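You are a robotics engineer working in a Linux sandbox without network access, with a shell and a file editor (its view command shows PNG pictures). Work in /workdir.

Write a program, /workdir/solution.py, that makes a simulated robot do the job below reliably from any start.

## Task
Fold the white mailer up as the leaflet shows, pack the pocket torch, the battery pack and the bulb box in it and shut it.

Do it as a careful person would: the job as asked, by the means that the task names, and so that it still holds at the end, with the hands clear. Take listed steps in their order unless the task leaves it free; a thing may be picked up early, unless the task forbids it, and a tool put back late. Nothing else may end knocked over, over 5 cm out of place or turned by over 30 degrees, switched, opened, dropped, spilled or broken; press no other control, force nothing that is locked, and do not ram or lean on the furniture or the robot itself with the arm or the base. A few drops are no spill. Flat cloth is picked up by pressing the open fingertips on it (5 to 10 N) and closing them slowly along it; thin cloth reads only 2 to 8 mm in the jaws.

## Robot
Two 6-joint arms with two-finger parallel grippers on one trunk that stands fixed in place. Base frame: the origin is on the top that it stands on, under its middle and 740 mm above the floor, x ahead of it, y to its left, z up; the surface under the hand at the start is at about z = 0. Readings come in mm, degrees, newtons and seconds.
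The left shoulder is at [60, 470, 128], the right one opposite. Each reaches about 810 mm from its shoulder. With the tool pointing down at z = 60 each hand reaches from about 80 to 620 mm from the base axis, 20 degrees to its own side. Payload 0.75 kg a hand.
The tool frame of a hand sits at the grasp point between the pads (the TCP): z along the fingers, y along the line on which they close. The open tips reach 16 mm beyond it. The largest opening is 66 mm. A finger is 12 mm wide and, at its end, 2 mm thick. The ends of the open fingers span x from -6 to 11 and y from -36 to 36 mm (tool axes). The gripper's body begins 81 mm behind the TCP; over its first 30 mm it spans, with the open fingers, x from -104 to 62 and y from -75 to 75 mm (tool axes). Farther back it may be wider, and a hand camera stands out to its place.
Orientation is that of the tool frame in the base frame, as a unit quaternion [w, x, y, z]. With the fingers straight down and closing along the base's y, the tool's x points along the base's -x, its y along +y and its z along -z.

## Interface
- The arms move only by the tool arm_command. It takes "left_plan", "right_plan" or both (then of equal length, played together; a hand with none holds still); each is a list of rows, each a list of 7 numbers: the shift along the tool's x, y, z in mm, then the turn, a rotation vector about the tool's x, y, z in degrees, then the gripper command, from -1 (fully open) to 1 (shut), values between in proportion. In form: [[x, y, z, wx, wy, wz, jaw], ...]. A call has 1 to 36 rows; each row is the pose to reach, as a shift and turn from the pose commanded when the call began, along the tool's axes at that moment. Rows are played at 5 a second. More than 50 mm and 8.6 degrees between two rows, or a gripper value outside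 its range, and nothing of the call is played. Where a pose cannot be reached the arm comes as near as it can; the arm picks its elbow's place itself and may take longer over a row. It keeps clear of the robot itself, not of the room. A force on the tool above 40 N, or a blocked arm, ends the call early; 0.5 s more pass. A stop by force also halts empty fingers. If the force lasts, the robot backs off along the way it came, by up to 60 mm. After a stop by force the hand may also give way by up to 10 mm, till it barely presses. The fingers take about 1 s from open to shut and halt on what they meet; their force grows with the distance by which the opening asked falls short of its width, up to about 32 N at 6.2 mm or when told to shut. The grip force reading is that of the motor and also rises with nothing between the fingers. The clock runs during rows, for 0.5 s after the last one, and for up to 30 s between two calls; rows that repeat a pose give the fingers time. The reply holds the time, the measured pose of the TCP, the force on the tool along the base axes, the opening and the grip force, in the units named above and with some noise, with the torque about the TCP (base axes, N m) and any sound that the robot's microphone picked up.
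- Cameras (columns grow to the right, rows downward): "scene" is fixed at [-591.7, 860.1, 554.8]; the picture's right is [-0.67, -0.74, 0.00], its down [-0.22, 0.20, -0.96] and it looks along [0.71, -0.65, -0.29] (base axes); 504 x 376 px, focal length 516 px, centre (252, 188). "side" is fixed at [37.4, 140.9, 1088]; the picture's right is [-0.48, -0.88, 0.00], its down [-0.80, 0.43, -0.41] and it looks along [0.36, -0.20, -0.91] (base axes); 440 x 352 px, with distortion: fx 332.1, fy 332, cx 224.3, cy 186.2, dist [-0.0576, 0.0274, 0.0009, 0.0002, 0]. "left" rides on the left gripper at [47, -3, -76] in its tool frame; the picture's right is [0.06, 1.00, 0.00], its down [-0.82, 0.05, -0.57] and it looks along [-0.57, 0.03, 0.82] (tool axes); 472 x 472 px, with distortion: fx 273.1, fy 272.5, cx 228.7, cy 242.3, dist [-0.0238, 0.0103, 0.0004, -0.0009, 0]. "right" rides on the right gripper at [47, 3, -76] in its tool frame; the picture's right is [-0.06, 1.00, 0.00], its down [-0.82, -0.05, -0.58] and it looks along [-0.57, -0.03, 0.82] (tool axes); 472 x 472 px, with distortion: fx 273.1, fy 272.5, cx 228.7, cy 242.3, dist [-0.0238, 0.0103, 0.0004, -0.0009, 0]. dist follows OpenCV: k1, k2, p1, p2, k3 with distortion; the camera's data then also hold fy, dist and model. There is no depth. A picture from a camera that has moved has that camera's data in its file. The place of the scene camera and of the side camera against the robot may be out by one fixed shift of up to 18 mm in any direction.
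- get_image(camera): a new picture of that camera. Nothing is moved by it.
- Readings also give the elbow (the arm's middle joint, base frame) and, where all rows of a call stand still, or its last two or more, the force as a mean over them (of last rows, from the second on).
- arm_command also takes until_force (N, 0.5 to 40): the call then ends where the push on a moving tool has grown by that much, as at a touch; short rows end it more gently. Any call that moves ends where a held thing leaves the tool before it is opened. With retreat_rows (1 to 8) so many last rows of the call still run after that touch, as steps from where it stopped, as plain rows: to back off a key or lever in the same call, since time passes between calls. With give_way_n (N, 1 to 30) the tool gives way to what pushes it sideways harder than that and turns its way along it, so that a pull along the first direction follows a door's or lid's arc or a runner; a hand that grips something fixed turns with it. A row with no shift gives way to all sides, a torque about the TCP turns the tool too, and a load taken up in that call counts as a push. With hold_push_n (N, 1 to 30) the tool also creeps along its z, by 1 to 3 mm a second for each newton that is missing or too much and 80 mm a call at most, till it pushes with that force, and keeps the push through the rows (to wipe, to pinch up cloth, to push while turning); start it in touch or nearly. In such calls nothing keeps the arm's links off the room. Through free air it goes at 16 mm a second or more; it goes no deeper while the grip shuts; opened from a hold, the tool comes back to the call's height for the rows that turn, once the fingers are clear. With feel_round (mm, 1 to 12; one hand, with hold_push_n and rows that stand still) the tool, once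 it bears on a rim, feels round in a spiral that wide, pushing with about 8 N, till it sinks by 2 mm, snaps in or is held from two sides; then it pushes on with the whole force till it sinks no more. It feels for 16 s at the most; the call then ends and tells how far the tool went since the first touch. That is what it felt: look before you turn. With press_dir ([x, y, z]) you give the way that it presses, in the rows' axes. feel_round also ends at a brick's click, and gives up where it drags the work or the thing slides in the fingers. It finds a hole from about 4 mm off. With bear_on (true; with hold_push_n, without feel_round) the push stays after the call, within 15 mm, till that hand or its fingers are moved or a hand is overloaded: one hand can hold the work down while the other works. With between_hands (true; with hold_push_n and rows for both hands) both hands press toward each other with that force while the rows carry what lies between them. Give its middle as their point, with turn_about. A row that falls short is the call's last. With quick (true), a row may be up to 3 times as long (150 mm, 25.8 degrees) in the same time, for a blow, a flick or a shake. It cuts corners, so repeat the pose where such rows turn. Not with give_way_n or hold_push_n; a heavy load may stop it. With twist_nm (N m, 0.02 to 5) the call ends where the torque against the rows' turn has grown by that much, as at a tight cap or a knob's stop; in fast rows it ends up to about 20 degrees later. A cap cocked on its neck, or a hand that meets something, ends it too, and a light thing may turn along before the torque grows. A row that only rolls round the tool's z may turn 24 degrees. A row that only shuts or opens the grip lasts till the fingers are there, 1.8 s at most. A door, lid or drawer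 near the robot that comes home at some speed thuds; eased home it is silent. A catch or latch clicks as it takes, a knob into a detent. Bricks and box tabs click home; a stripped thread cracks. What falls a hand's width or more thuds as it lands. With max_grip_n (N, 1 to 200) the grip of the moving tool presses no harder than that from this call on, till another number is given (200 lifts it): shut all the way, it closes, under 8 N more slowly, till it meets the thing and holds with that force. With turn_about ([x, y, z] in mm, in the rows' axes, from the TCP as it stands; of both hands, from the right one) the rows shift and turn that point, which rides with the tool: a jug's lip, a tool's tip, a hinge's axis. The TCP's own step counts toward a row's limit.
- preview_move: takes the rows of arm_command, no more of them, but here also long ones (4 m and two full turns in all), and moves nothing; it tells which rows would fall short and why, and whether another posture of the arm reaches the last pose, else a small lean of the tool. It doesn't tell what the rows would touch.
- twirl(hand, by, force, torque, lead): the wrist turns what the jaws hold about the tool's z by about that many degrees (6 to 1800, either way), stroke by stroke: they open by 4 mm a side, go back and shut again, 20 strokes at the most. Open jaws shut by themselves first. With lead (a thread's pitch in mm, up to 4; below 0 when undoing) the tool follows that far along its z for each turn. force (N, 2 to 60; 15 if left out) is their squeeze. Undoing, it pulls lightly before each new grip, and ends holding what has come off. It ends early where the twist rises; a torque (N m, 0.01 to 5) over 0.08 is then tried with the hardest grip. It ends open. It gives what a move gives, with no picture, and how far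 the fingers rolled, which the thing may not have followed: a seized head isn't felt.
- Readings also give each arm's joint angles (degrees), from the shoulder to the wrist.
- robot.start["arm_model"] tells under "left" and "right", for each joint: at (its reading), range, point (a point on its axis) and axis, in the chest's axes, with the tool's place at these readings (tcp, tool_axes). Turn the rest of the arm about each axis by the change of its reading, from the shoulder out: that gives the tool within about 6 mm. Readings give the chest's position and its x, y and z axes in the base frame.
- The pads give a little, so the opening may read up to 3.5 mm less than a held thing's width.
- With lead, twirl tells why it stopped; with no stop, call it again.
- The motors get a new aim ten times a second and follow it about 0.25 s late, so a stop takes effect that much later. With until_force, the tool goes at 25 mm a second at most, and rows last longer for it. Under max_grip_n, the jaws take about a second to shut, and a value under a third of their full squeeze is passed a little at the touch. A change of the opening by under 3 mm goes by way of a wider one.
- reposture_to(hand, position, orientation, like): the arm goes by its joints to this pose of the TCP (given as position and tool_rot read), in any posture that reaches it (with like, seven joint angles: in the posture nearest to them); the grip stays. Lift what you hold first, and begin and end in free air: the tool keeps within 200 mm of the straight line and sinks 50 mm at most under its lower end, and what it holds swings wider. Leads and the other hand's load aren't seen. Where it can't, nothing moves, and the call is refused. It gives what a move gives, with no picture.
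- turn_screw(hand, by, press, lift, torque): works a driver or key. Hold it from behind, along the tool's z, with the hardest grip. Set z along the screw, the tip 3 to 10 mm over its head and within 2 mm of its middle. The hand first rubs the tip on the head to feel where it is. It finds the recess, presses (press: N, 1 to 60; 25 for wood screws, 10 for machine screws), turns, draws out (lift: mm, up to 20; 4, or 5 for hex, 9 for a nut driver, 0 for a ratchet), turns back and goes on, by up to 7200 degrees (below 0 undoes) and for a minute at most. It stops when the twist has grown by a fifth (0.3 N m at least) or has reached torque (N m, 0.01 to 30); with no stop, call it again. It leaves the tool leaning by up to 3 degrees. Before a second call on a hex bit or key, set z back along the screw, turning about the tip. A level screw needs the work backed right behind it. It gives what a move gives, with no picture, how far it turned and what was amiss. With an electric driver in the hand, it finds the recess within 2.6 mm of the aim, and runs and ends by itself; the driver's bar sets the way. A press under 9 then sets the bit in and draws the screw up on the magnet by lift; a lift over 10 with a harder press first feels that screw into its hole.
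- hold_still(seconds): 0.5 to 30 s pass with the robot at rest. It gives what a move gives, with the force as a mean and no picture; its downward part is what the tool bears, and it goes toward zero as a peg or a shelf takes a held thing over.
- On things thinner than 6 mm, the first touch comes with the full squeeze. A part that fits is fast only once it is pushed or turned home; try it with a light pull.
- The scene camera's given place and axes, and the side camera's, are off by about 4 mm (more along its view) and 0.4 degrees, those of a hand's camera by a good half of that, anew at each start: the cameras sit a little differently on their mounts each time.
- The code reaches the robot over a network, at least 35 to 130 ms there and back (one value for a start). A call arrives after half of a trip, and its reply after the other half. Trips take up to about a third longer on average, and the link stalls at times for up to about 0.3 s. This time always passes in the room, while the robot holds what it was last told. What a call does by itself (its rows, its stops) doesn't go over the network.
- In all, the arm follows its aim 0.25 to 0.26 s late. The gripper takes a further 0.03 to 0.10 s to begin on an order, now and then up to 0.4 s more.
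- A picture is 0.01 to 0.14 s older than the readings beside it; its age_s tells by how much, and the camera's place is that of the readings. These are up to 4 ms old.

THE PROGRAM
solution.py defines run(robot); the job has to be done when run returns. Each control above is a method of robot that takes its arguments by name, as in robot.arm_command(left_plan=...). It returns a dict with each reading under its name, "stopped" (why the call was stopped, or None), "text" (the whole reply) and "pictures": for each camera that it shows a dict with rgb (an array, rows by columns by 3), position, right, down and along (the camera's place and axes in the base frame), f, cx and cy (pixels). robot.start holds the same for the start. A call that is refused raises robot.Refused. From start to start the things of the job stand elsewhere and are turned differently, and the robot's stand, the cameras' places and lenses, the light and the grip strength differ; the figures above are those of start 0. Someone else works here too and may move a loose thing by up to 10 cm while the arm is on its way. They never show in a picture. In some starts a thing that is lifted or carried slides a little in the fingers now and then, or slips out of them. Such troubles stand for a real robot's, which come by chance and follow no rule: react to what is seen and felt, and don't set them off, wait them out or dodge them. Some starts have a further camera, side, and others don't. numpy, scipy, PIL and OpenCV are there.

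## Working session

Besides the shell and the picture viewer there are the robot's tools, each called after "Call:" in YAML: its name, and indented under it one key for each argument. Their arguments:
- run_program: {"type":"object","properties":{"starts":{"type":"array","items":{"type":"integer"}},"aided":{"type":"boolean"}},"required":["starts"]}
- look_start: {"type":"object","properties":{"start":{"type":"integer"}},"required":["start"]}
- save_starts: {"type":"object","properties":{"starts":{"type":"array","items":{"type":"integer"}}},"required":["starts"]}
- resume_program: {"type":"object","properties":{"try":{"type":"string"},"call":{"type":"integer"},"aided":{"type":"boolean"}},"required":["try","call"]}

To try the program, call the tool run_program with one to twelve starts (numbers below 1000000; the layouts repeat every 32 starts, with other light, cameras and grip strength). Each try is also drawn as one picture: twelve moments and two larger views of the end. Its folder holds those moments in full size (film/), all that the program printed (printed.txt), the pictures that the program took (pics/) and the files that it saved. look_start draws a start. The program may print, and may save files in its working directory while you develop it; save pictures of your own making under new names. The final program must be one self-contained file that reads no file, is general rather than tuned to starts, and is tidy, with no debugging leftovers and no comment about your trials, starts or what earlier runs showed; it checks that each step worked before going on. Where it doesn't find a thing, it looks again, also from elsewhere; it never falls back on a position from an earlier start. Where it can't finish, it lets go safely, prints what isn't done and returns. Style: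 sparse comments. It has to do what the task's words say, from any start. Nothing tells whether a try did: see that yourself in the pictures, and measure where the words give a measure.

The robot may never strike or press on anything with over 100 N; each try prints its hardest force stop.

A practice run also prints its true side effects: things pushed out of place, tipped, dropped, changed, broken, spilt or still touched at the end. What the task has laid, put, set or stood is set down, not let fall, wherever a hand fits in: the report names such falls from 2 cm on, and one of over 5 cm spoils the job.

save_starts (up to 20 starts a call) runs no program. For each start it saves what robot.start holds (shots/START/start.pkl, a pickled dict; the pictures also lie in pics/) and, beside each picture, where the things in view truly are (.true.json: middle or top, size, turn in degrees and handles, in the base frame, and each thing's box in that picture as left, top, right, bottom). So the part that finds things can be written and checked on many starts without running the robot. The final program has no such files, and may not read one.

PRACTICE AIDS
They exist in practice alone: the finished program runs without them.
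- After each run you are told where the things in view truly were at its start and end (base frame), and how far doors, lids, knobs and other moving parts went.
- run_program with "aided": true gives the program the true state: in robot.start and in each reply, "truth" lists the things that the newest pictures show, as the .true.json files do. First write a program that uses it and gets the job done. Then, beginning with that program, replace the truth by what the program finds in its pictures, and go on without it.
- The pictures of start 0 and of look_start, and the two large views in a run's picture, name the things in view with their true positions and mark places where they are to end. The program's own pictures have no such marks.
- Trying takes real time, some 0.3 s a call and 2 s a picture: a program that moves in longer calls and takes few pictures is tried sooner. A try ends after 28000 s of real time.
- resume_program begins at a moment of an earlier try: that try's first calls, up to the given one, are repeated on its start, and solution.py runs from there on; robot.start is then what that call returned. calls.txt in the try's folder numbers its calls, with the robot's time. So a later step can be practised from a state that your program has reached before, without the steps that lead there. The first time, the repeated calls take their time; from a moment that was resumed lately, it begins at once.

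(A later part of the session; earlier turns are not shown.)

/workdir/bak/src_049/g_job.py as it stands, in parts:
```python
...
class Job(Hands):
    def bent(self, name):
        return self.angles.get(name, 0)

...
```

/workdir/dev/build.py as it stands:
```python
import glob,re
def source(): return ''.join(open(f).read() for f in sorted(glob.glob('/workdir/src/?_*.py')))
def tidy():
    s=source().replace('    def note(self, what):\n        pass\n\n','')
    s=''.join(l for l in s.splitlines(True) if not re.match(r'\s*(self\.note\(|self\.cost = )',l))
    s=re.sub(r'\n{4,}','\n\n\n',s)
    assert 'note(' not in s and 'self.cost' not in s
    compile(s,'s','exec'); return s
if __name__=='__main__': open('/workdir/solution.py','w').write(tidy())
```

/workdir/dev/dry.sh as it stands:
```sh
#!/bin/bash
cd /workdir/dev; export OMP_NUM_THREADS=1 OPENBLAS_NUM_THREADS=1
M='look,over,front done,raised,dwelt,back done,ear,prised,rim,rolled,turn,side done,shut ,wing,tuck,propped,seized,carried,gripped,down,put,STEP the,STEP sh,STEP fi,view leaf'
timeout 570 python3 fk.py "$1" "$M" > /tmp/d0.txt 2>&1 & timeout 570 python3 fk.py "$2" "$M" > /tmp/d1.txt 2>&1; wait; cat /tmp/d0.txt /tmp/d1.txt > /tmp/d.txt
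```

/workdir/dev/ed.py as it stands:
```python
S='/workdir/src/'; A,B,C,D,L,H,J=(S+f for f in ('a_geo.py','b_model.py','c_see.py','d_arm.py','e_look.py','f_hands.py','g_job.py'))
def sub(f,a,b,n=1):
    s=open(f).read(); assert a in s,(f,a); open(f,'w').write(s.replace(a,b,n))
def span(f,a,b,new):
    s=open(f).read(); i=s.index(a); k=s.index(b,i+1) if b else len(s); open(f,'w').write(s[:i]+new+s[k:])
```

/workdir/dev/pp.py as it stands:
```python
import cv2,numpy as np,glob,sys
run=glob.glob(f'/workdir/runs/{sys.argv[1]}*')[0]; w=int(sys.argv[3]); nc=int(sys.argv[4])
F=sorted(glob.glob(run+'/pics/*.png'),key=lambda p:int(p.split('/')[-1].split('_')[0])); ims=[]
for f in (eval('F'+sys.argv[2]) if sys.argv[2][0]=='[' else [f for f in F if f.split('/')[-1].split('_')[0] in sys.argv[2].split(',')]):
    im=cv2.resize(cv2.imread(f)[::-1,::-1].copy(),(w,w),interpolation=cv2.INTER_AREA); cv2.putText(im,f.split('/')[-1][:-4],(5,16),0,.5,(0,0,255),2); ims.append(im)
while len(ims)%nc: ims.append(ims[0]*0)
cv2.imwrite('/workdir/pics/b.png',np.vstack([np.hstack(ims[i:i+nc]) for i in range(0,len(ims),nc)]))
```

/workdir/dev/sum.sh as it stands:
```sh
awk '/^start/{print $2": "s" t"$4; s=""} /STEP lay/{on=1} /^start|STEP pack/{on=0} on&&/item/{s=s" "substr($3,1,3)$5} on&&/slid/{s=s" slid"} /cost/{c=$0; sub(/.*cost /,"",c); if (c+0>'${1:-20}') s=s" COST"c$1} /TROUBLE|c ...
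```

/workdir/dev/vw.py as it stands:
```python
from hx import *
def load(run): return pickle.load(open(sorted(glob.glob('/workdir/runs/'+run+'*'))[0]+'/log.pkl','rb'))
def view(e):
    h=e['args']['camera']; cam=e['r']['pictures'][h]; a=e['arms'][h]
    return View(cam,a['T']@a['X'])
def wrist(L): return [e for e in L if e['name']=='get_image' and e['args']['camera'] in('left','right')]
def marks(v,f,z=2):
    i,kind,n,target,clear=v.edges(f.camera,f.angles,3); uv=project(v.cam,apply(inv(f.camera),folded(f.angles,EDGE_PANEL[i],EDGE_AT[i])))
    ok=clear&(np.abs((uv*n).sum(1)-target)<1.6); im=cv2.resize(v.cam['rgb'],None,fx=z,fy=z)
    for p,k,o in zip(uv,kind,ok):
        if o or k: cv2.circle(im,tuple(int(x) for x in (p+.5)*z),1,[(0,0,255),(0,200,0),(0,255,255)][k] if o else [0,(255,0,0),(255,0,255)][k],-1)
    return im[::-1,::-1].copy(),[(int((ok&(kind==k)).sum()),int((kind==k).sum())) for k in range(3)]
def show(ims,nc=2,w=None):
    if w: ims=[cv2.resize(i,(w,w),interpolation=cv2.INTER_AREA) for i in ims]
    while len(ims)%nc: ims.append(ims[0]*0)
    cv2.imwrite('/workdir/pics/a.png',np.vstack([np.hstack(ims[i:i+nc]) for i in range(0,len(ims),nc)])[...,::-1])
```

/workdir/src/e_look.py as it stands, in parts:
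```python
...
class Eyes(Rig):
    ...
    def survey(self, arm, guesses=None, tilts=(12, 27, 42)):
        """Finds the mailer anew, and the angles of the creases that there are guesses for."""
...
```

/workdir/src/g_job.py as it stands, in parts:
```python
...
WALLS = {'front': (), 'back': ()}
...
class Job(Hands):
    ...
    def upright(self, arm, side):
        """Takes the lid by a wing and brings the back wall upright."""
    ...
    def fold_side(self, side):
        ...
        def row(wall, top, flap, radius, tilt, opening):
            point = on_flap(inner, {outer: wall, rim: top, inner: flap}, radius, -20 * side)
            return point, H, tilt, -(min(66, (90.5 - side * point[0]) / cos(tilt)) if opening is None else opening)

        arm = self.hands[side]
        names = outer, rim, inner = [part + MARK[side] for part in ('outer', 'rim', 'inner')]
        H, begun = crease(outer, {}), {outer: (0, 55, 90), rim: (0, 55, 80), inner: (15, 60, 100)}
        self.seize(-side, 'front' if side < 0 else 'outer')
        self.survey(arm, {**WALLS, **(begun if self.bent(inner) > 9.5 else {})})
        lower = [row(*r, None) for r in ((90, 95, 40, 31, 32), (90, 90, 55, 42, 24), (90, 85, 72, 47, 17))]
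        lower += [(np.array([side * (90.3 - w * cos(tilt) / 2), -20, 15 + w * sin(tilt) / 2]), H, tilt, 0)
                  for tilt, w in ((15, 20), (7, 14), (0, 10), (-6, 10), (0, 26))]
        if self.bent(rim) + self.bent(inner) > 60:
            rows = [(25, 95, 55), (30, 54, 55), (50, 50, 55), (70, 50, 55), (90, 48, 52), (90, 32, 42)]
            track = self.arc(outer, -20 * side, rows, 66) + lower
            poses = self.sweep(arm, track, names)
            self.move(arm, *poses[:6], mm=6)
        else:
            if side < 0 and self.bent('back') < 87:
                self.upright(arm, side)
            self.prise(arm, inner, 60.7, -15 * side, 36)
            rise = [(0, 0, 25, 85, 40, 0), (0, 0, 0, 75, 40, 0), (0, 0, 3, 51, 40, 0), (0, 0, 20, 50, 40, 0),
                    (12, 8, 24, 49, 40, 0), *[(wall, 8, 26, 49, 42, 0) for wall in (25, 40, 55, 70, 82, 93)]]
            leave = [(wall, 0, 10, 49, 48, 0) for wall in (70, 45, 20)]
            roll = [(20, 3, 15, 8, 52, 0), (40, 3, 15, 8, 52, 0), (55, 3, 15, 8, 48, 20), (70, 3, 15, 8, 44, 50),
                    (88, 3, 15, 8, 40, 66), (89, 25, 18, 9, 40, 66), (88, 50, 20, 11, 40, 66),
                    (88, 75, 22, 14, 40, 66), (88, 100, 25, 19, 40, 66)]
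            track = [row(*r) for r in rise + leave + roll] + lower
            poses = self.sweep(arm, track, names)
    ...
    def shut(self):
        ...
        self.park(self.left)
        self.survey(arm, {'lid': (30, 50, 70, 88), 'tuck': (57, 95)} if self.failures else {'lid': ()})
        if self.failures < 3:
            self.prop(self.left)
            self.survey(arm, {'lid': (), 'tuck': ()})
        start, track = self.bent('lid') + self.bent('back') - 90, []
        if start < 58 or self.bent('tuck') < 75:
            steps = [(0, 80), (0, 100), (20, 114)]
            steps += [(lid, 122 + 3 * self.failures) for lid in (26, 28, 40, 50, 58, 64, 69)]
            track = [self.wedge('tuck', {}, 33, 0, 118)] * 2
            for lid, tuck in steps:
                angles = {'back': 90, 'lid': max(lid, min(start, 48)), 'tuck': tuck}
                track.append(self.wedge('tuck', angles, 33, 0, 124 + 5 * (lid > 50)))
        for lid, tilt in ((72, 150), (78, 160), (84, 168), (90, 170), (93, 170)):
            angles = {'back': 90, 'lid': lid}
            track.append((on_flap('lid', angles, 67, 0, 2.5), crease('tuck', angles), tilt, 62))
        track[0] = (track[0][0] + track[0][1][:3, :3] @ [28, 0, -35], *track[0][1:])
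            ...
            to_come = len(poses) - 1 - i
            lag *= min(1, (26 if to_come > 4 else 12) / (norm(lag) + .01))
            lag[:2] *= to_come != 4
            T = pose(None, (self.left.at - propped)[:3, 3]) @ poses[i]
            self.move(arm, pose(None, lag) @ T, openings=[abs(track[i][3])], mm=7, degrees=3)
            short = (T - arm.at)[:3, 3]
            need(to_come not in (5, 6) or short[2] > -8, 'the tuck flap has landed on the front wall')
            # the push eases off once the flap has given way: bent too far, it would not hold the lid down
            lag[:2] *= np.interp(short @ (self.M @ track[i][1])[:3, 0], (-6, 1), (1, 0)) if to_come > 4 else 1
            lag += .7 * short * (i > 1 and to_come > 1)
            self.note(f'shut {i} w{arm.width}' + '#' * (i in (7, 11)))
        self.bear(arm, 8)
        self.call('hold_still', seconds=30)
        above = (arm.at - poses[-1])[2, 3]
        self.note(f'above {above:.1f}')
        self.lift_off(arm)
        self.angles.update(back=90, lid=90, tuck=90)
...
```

View /workdir/pics/b.png

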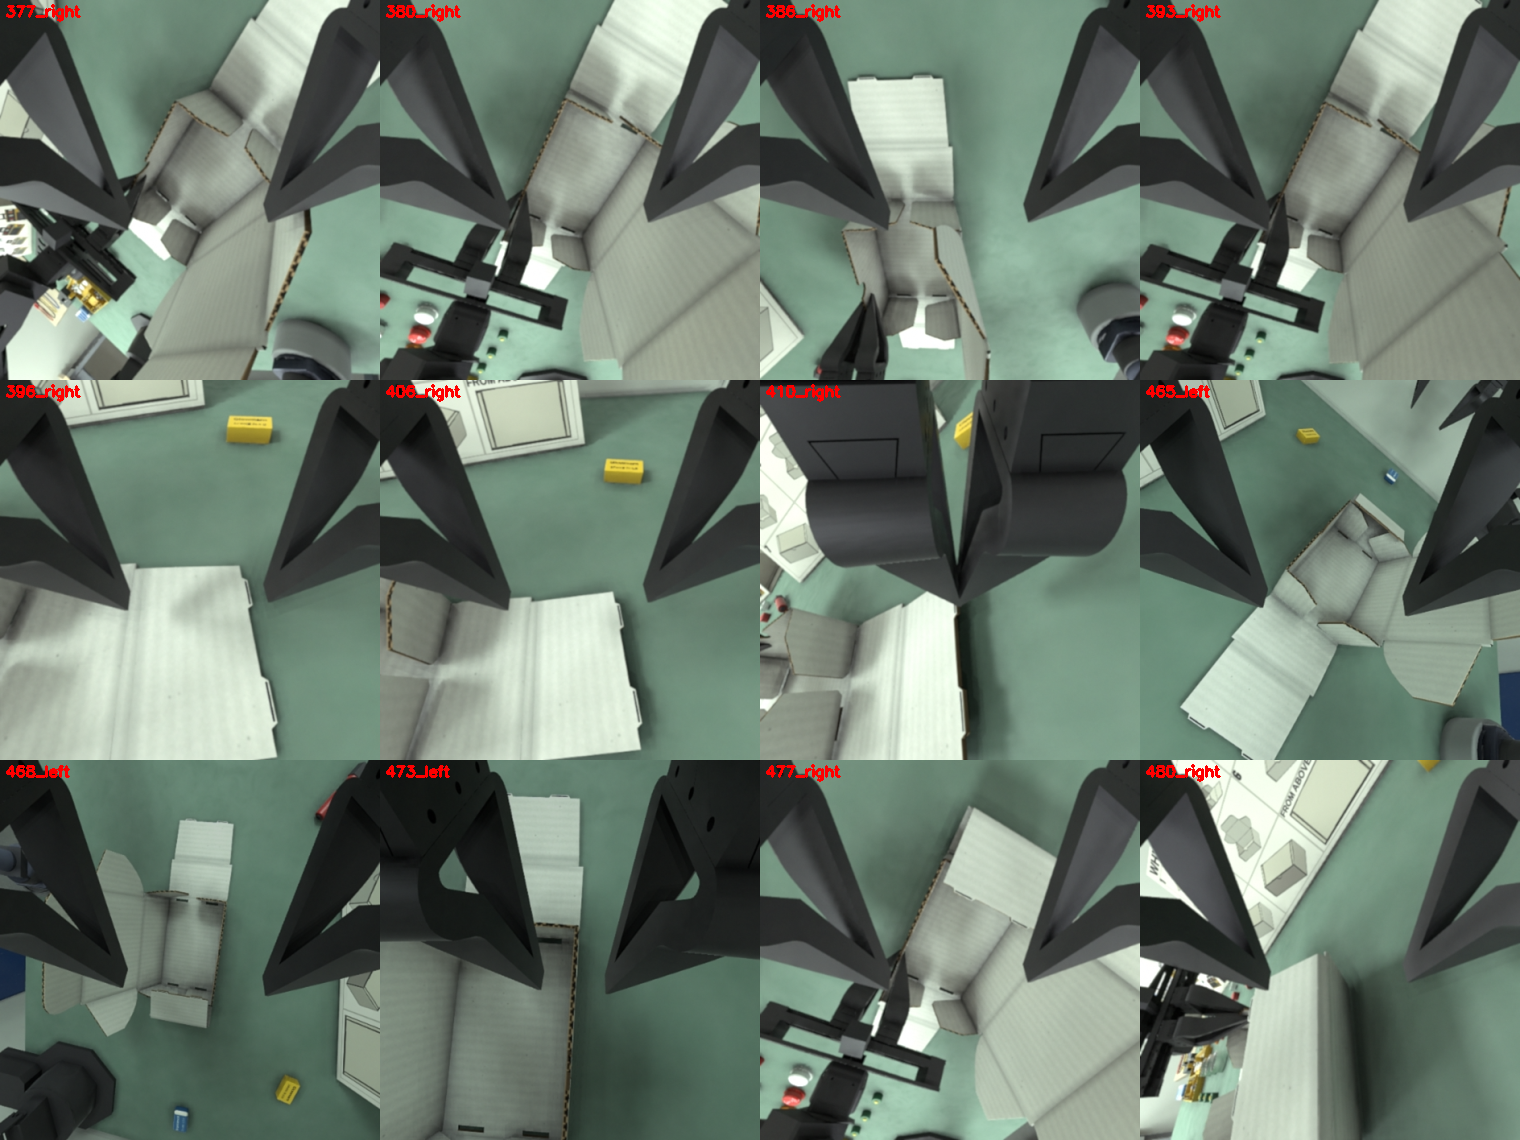

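```bash
cd /workdir; ls runs/090_start608; ls runs/090_start608/pics | grep png | sort -n | tail -32 | tr '\n' ' '; python3 dev/pp.py 090_start608 '[-30:-10]' 310 5; cat dev/ah.py; cat dev/tsh.py
```

```text
calls.txt
film
film.png
pics
printed.txt
solution.py
673_right.png 681_right.png 691_right.png 697_right.png 700_right.png 706_right.png 708_right.png 713_left.png 716_right.png 721_right.png 749_right.png 751_right.png 756_right.png 761_left.png 764_right.png 769_right.png 796_right.png 798_right.png 803_right.png 806_left.png 809_right.png 814_right.png 838_right.png 841_right.png 866_right.png 868_right.png 870_right.png 875_right.png 880_right.png 905_right.png 907_right.png 909_right.png from vw import *
import sys
plan={5:26,6:28,7:40,8:50,9:58,10:64,11:69}
for run in sorted(sum((glob.glob('/workdir/runs/'+g+'*') for g in sys.argv[1:]),[])):
    try: L=pickle.load(open(run+'/log.pkl','rb'))
    except: continue
    K=[k for k,e in enumerate(L) if e['tag']=='propped']
    if not K or run[14:17]=='086': continue
    rows=[]; p0=None
    for a,b in zip(L[K[0]:],L[K[0]+1:]):
        if b['tag'].startswith('shut ') and b['tag']!=a['tag'] and b['tag'][5].isdigit() and len(rows)<7:
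            i=int(b['tag'].split()[1])
            if i==1: p0=a['arms']['left']['T']
            if i not in plan: continue
            start=a['ang']['lid']+a['ang']['back']-90
            ang={'back':90,'lid':max(plan[i],min(start,48)),'tuck':126}; H=crease('tuck',ang); pt=on_flap('tuck',ang,33,0); tilt=124+5*(plan[i]>50)
            w=(apply(inv(H),pt)[2]+2.5)/sin(tilt); T=tool(H[:3,:3]@aim(180,tilt,-90),pt,-w,1)
            I=inv(a['M']); sh=I[:3,:3]@(a['arms']['left']['T']-p0)[:3,3]
            d=apply(I@a['arms']['right']['T'],[4,0,16])-apply(T,[4,0,16])-sh
            along=-H[:3,0]
            rows.append(f"{d@along:+3.0f}/{d@H[:3,2]:+3.0f}:{a['ta']['tuck']:.0f}:{a['ta']['lid']+a['ta'].get('back',90)-90:.0f}")
    print(run[14:17],run[23:].ljust(3),*rows,'end',L[-1]['ta']['lid'])
from vw import *
import sys
for run in sorted(sum((glob.glob('/workdir/runs/'+g+'*') for g in sys.argv[1:]),[])):
    try: L=pickle.load(open(run+'/log.pkl','rb'))
    except: continue
    K=[k for k,e in enumerate(L) if e['tag']=='propped']
    if not K: continue
    rows=[]
    for a,b in zip(L[K[0]:],L[K[0]+1:]):
        if b['tag'].startswith('shut ') and b['tag']!=a['tag'] and b['tag'][5].isdigit() and len(rows)<13: rows.append(f"{a['ta']['lid']:.0f}/{a['ta']['tuck']:.0f}")
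    t=L[K[0]]['ta']
    print(run[14:17],run[23:],f"w{t['wing+']:.0f},{t['wing-']:.0f}",*rows[3:12],'end',L[-1]['ta']['lid'],'fresh' if 'lid' in tangles(L[-1]['r']) or any('lid' in tangles(e['r']) for e in L[-5:]) else 'old')
```

View /workdir/pics/b.png

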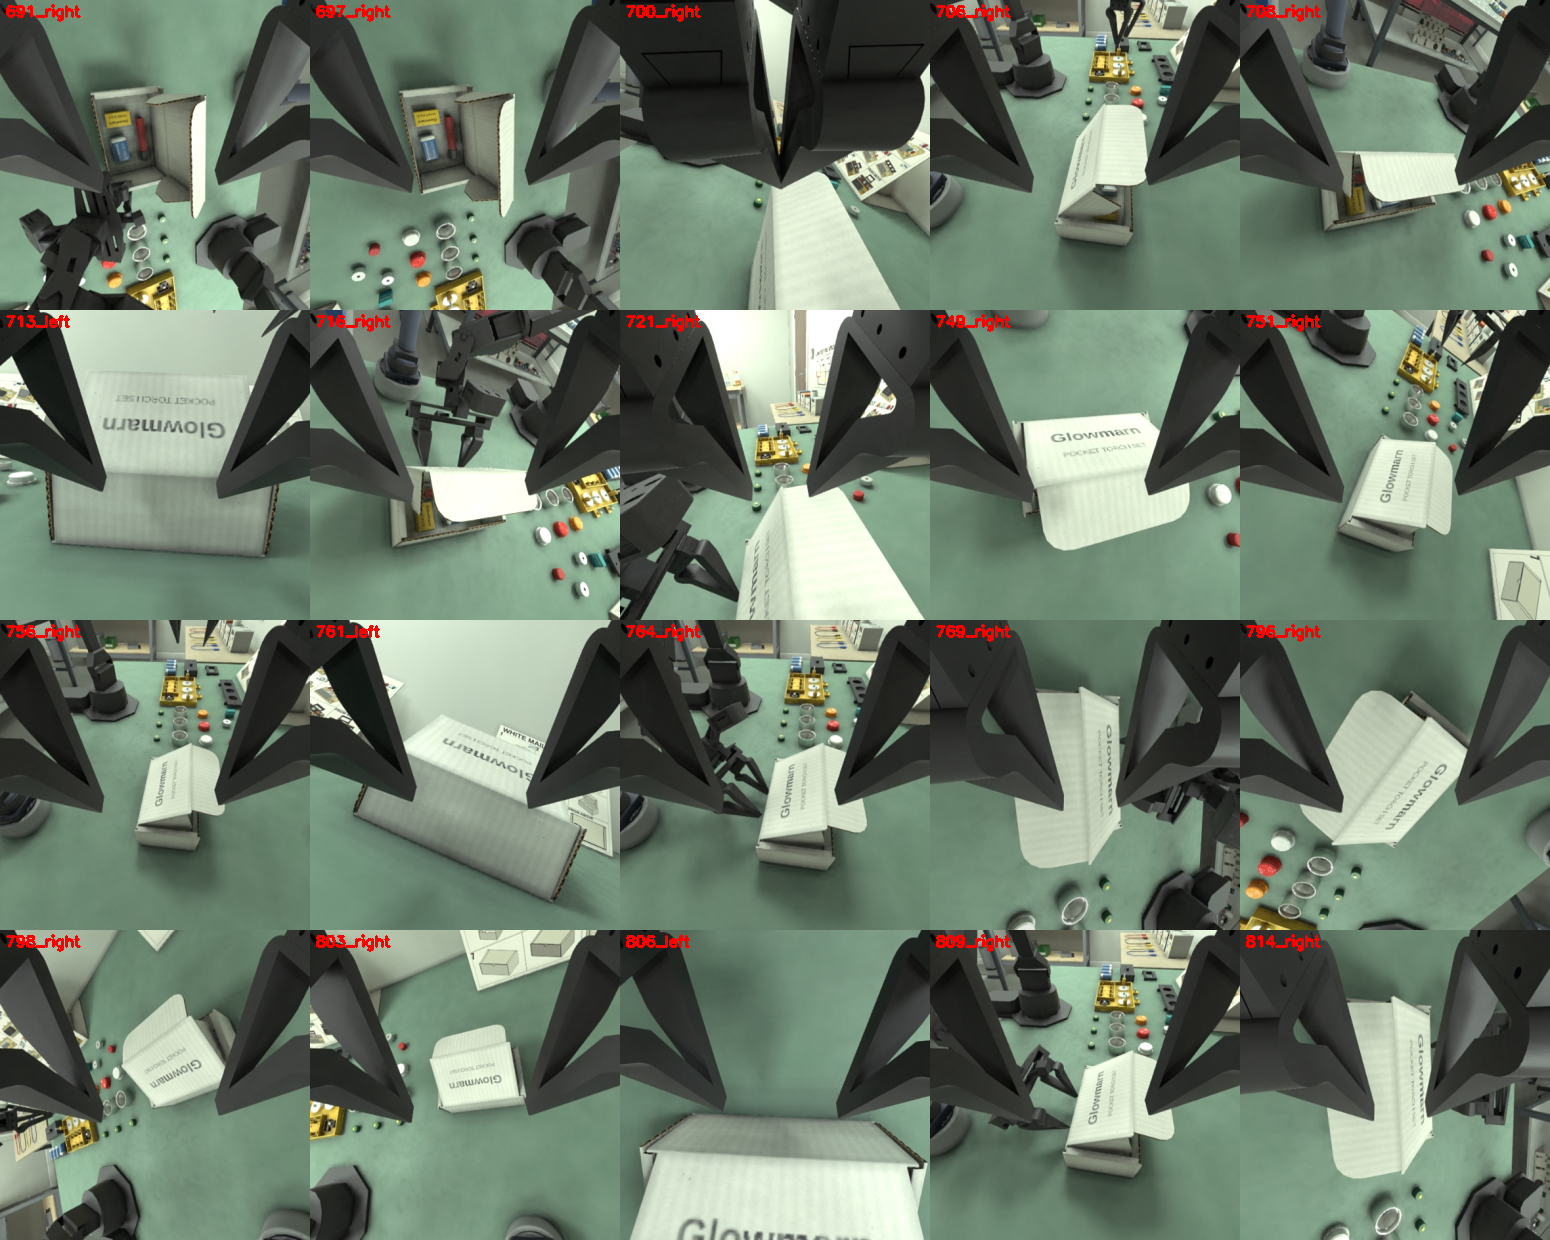

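```bash
cd /workdir/dev; python3 ah.py 08 2>&1 | tail -60; python3 tsh.py 087 088 | tail -30
```

```text
088 218  -6/ +4:108:36  -5/ +4:112:37  -3/ +5:115:45  -3/ +4:114:53  -5/ +2:116:61  -4/ +0:116:65  -5/ +0:114:69 end 91.4
088 220  -7/ +6:104:39  -5/ +5:106:39  -4/ +5:110:50  -6/ +5:105:58  -9/ -1:102:58 -11/ -9:102:58 -11/-14:104:58 end 91.4
088 297 -11/ +6:95:42  -8/ +5:106:42  -4/ +7:113:55  -5/ +7:111:63  -6/ +6:108:69  -7/ +3:108:74  -7/ +4:108:79 end 91.4
088 416  -7/ +7:104:42  -6/ +6:105:42  -4/ +5:112:51  -3/ +3:112:55  -4/ +2:108:62  -3/ +4:108:69  -6/ +2:105:73 end 91.4
088 423  -7/ +2:111:27  -4/ +1:116:29  -3/ +5:116:43  -4/ +3:115:52  -5/ +2:115:58  -4/ +1:117:63  -3/ +1:118:69 end 91.4
088 515  -7/ +6:107:41  -5/ +5:112:41  -4/ +3:116:49  +1/ +1:123:52  -3/ +2:112:60  -3/ +0:116:66  -3/ +2:112:71 end 91.4
088 526  -8/ +5:109:39  -5/ +4:118:39  +2/ +3:127:42  +1/ +2:124:51  -5/ +0:120:58  -4/ +1:116:64  -4/ +3:114:70 end 91.4
088 533  -8/ +7:104:35  -9/ +8:103:36  -1/ +3:118:44  +0/ +4:119:55  -4/ +2:114:61  -4/ +2:114:66  -3/ +2:114:72 end 91.4
088 537 -10/ +8:102:43  -7/ +6:112:43  -5/ +3:117:53  -4/ +5:115:56  -3/ +3:118:62  -2/ +3:119:68  -3/ +2:114:71 end 91.4
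088 538  -8/ +4:104:38  -6/ +4:110:39  -4/ +4:116:49  -3/ +4:114:54  -2/ +2:119:60  +1/ -0:133:66  -3/ +2:118:71 end 91.4
088 544  -5/ +6:115:36  -5/ +5:115:36  -4/ +3:117:46  -4/ +4:116:54  -6/ +1:115:60  -3/ +0:119:65  -2/ +2:119:71 end 91.4
088 547  -7/ +6:113:39  -4/ +5:120:39  -2/ +1:123:42  -1/ -1:125:50  -5/ +1:118:60  -3/ +0:121:65  -3/ +1:121:70 end 91.4
088 218 w96,96 35/94 35/108 35/112 44/115 52/114 60/116 64/116 68/114 73/102 end 91.4 fresh
088 220 w96,96 37/88 38/104 38/106 49/110 56/105 57/102 57/102 56/104 78/62 end 91.4 fresh
088 297 w96,95 40/86 40/95 41/106 54/113 62/111 68/108 72/108 78/108 80/98 end 91.4 fresh
088 416 w95,94 41/88 41/104 41/105 50/112 53/112 61/108 68/108 72/105 74/102 end 91.4 fresh
088 423 w95,95 24/99 26/111 28/116 42/116 50/115 57/115 62/117 68/118 72/103 end 91.4 fresh
088 515 w94,95 39/91 40/107 40/112 48/116 51/123 59/112 64/116 70/112 74/102 end 91.4 fresh
088 526 w95,97 37/94 38/109 38/118 41/127 50/124 56/120 63/116 69/114 74/102 end 91.4 fresh
088 533 w96,97 34/100 33/104 34/103 43/118 54/119 59/114 65/114 70/114 72/101 end 91.4 fresh
088 537 w95,95 41/86 42/102 42/112 52/117 55/115 61/118 67/119 70/114 74/101 end 91.4 fresh
088 538 w97,95 37/89 37/104 37/110 48/116 53/114 59/119 65/133 69/118 73/102 end 91.4 fresh
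088 544 w96,96 34/100 34/115 34/115 44/117 53/116 59/115 64/119 70/119 74/102 end 91.4 fresh
088 547 w97,96 37/99 38/113 38/120 41/123 49/125 59/118 63/121 69/121 76/101 end 91.4 fresh
```

```bash
cd /workdir; for v in 085 087 088 089; do echo == $v; f=$(ls -d runs/${v}_* | head -1); sed -n '/def shut/,/def finish/p' $f/solution.py | sed -n 8,42p; done 2>&1 | cut -c1-130
```

```text
== 085
            self.survey(arm, {'lid': (), 'tuck': ()})
        start, track = self.bent('lid') + self.bent('back') - 90, []
        if start < 58 or self.bent('tuck') < 75:
            steps = [(0, 80), (0, 100), (20, 114), *[(lid, 126) for lid in (26, 28, 40, 50, 58, 64, 69)]]
            track = [self.wedge('tuck', {}, 33, 0, 118)] * 2
            for lid, tuck in steps:
                angles = {'back': 90, 'lid': max(lid, min(start, 48)), 'tuck': tuck}
                track.append(self.wedge('tuck', angles, 33, 0, 124 + 5 * (lid > 50)))
        for lid, tilt in ((72, 150), (78, 160), (84, 168), (90, 170), (93, 170)):
            angles = {'back': 90, 'lid': lid}
            track.append((on_flap('lid', angles, 67, 0, 2.5), crease('tuck', angles), tilt, 62))
        track[0] = (track[0][0] + track[0][1][:3, :3] @ [28, 0, -35], *track[0][1:])
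        poses = self.sweep(arm, track, ['lid', *LID_FLAPS], leans=(0, 15, 30, 45))
        lag, propped = np.zeros(3), self.left.at
        for i in range(1, len(poses)):
            to_come = len(poses) - 1 - i
            lag *= min(1, (24 if to_come > 4 else 12) / (norm(lag) + .01))
            lag[:2] *= to_come != 4
            T = pose(None, (self.left.at - propped)[:3, 3]) @ poses[i]
            self.move(arm, pose(None, lag) @ T, openings=[abs(track[i][3])], mm=7, degrees=3)
            lag += .7 * (T - arm.at)[:3, 3] * (i > 1 and to_come > 1)
        self.bear(arm, 8)
        self.call('hold_still', seconds=30)
        above = (arm.at - poses[-1])[2, 3]
        self.lift_off(arm)
        self.angles.update(back=90, lid=90, tuck=90)
        self.move(self.left, back(self.left.goal, 45))
        self.park(self.left)
        tucked_in = any(self.survey(arm, {'lid': (5, 30, 55)}, (tilt,)).stray < .08 for tilt in (42, 20))
        need(above < 8 and self.bent('lid') > 72 and tucked_in, 'the lid does not stay shut')

    def finish(self):
== 087
            self.survey(arm, {'lid': (), 'tuck': ()})
        start, track = self.bent('lid') + self.bent('back') - 90, []
        if start < 58 or self.bent('tuck') < 75:
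            steps = [(0, 80), (0, 100), (20, 114), *[(lid, 126) for lid in (26, 28, 40, 50, 58, 64, 69)]]
            track = [self.wedge('tuck', {}, 33, 0, 118)] * 2
            for lid, tuck in steps:
                angles = {'back': 90, 'lid': max(lid, min(start, 48)), 'tuck': tuck}
                track.append(self.wedge('tuck', angles, 33, 0, 124 + 5 * (lid > 50)))
        for lid, tilt in ((72, 150), (78, 160), (84, 168), (90, 170), (93, 170)):
            angles = {'back': 90, 'lid': lid}
            track.append((on_flap('lid', angles, 67, 0, 2.5), crease('tuck', angles), tilt, 62))
        track[0] = (track[0][0] + track[0][1][:3, :3] @ [28, 0, -35], *track[0][1:])
        poses = self.sweep(arm, track, ['lid', *LID_FLAPS], leans=(0, 15, 30, 45))
        lag, propped = np.zeros(3), self.left.at
        for i in range(1, len(poses)):
            to_come = len(poses) - 1 - i
            lag *= min(1, (24 if to_come > 4 else 12) / (norm(lag) + .01))
            lag[:2] *= to_come != 4
            T = pose(None, (self.left.at - propped)[:3, 3]) @ poses[i]
            self.move(arm, pose(None, lag) @ T, openings=[abs(track[i][3])], mm=7, degrees=3)
            lag += .7 * (T - arm.at)[:3, 3] * (i > 1 and to_come > 1)
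        self.bear(arm, 8)
        for _ in range(4):
            self.call('hold_still', seconds=30)
        above = (arm.at - poses[-1])[2, 3]
        self.lift_off(arm)
        self.angles.update(back=90, lid=90, tuck=90)
        self.move(self.left, back(self.left.goal, 45))
        self.park(self.left)
        tucked_in = any(self.survey(arm, {'lid': (5, 30, 55)}, (tilt,)).stray < .08 for tilt in (42, 20))
        need(above < 8 and self.bent('lid') > 72 and tucked_in, 'the lid does not stay shut')

    def finish(self):
== 088
== 089
            self.survey(arm, {'lid': (), 'tuck': ()})
        start, track = self.bent('lid') + self.bent('back') - 90, []
        if start < 58 or self.bent('tuck') < 75:
            steps = [(0, 80), (0, 100), (20, 114), *[(lid, 126) for lid in (26, 28, 40, 50, 58, 64, 69)]]
            track = [self.wedge('tuck', {}, 33, 0, 118)] * 2
            for lid, tuck in steps:
                angles = {'back': 90, 'lid': max(lid, min(start, 48)), 'tuck': tuck}
                track.append(self.wedge('tuck', angles, 33, 0, 124 + 5 * (lid > 50)))
        for lid, tilt in ((72, 150), (78, 160), (84, 168), (90, 170), (93, 170)):
            angles = {'back': 90, 'lid': lid}
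            track.append((on_flap('lid', angles, 67, 0, 2.5), crease('tuck', angles), tilt, 62))
        track[0] = (track[0][0] + track[0][1][:3, :3] @ [28, 0, -35], *track[0][1:])
        poses = self.sweep(arm, track, ['lid', *LID_FLAPS], leans=(0, 15, 30, 45))
        lag, propped = np.zeros(3), self.left.at
        for i in range(1, len(poses)):
            to_come = len(poses) - 1 - i
            lag *= min(1, (26 if to_come > 4 else 12) / (norm(lag) + .01))
            lag[:2] *= to_come != 4
            T = pose(None, (self.left.at - propped)[:3, 3]) @ poses[i]
            self.move(arm, pose(None, lag) @ T, openings=[abs(track[i][3])], mm=7, degrees=3)
            short = (T - arm.at)[:3, 3]
            # the push eases off once the flap has given way: bent too far, it would not hold the lid down
            lag[:2] *= np.interp(short @ (self.M @ track[i][1])[:3, 0], (-5, 2), (1, 0)) if to_come > 4 else 1
            lag += .7 * short * (i > 1 and to_come > 1)
        self.bear(arm, 8)
        self.call('hold_still', seconds=30)
        above = (arm.at - poses[-1])[2, 3]
        self.lift_off(arm)
        self.angles.update(back=90, lid=90, tuck=90)
        self.move(self.left, back(self.left.goal, 45))
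        self.park(self.left)
        tucked_in = any(self.survey(arm, {'lid': (5, 30, 55)}, (tilt,)).stray < .08 for tilt in (42, 20))
        need(above < 8 and self.bent('lid') > 72 and tucked_in, 'the lid does not stay shut')

    def finish(self):
```

```bash
cd /workdir/dev; cat > /tmp/e1.py <<'EOF'
from ed import *
sub(J, "steps += [(lid, 122 + 3 * self.failures) for lid in (26, 28, 40, 50, 58, 64, 69)]",
       "steps += [(lid, min(126, 184 - lid) + 2 * self.failures) for lid in (26, 28, 40, 50, 58, 64, 69)]")
sub(J, "(-6, 1), (1, 0))", "(-5, 2), (1, 0))")
sub(J, """            if side < 0 and self.bent('back') < 87:
                self.upright(arm, side)
""", "")
sub(J, """        self.survey(arm, {**WALLS, **(begun if self.bent(inner) > 9.5 else {})})
""", """        self.survey(arm, {**WALLS, **(begun if self.bent(inner) > 9.5 else {})})
        if side < 0 and self.bent('back') < 87:
            self.upright(arm, side)
""")
EOF
PYTHONPATH=. python3 /tmp/e1.py; cd ..; diff src/g_job.py bak/src_090/g_job.py; python3 dev/build.py; cat src/e_look.py | sed -n '/def survey/,/def spot/p'
```

```text
195,196d194
<         if side < 0 and self.bent('back') < 87:
<             self.upright(arm, side)
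205a204,205
>             if side < 0 and self.bent('back') < 87:
>                 self.upright(arm, side)
392c392
<             steps += [(lid, min(126, 184 - lid) + 2 * self.failures) for lid in (26, 28, 40, 50, 58, 64, 69)]
---
>             steps += [(lid, 122 + 3 * self.failures) for lid in (26, 28, 40, 50, 58, 64, 69)]
412c412
<             lag[:2] *= np.interp(short @ (self.M @ track[i][1])[:3, 0], (-5, 2), (1, 0)) if to_come > 4 else 1
---
>             lag[:2] *= np.interp(short @ (self.M @ track[i][1])[:3, 0], (-6, 1), (1, 0)) if to_come > 4 else 1
    def survey(self, arm, guesses=None, tilts=(12, 27, 42)):
        """Finds the mailer anew, and the angles of the creases that there are guesses for."""
        guesses = guesses or {}
        shapes = [self.angles] + [{**self.angles, name: a} for name in ('back', 'lid') for a in guesses.get(name, ())]
        for distance, span, turn in ((260, 130, 36), (340, 160, 60), (410, 220, 180), *[(0, 300, 180)] * 2):
            if distance:
                self.viewpoint(arm, guesses, distance + 50 * bool(self.doubts), tilts)
            view = self.picture(arm) if distance else self.overlook(*LOOKOUTS[self.dice.integers(3)])
            places = [(view.locate(angles, self.M, span, range(-turn, turn + 1, 6))[1], angles) for angles in shapes]
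            fit = self.weigh(view, [(self.M, self.angles)] + places, guesses, (20, 20, 8), WIDE)
            if self.adopt(fit, guesses):
                return fit
        raise Trouble('the mailer is not made out')
```

```bash
cd /workdir; python3 - <<'EOF'
import cv2,glob,numpy as np
print(sorted(glob.glob('runs/090_start626/film/*')))
ims=[cv2.resize(cv2.imread(f'runs/090_start626/pics/{n}.png')[::-1,::-1].copy(),(700,700),interpolation=cv2.INTER_CUBIC) for n in ('393_right','410_right','465_left','468_left')]
cv2.imwrite('pics/b.png',np.vstack([np.hstack(ims[:2]),np.hstack(ims[2:])]))
EOF
```

```text
['runs/090_start626/film/00_0s.png', 'runs/090_start626/film/01_33s.png', 'runs/090_start626/film/02_82s.png', 'runs/090_start626/film/03_120s.png', 'runs/090_start626/film/04_181s.png', 'runs/090_start626/film/05_253s.png', 'runs/090_start626/film/06_400s.png', 'runs/090_start626/film/07_562s.png', 'runs/090_start626/film/08_692s.png', 'runs/090_start626/film/09_812s.png', 'runs/090_start626/film/10_1004s.png', 'runs/090_start626/film/11_1141s.png']
```

View /workdir/pics/b.png

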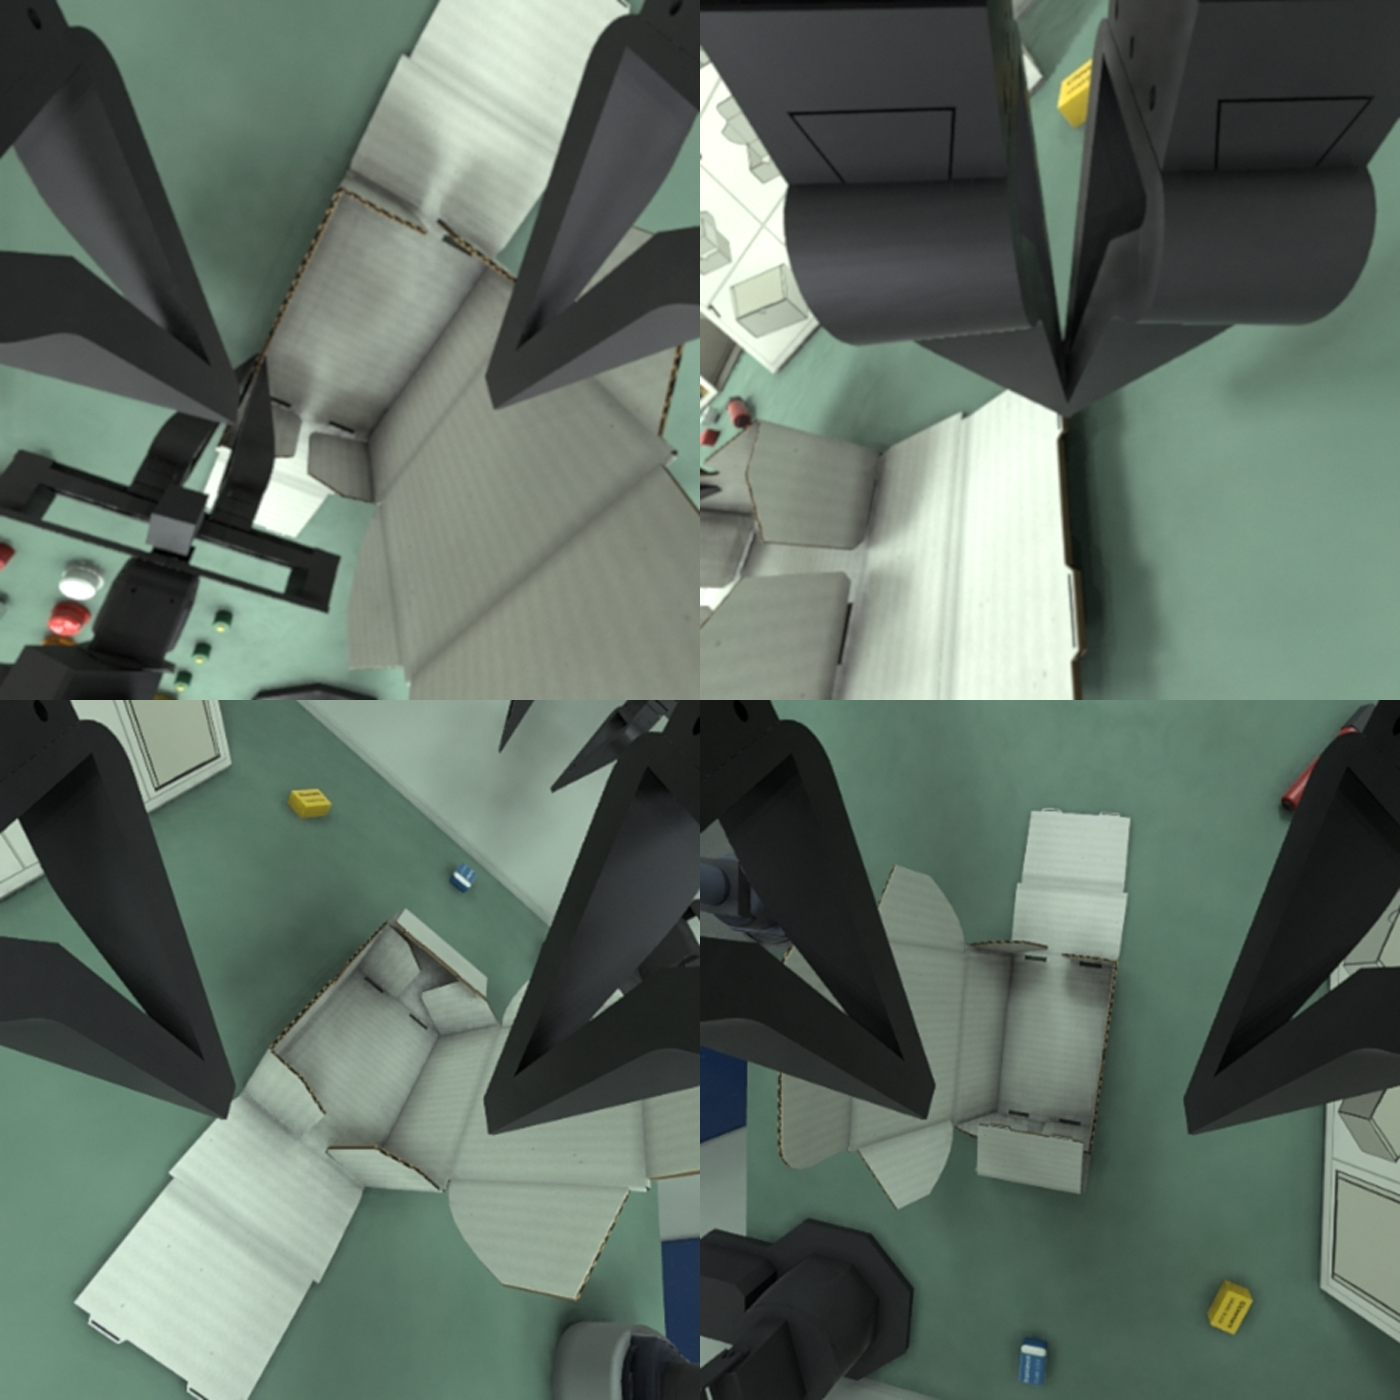

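```bash
cd /workdir/dev; timeout 500 ./dry.sh '[5]' '[2]'; sh sum.sh; tail -qn2 /tmp/d[01].txt; cd ..; python3 dev/build.py; python3 -m py_compile solution.py && wc -l solution.py; cp solution.py bak/solution_091.py; cp -r src bak/src_091
```

```text
5:  bul(198,-427) bul(270,-485) slid slid slid slid slid COST27:275 COST29:320 COST25:376 COST24:409 t977
2:  bat(231,-447) bat(495,-380) slid slid COST27:218 COST29:262 COST26:318 COST23:351 t903
The mailer is folded, packed and shut.
start 5 time 977 calls 613 cpu 21
The mailer is folded, packed and shut.
start 2 time 903 calls 557 cpu 19
1714 solution.py
```

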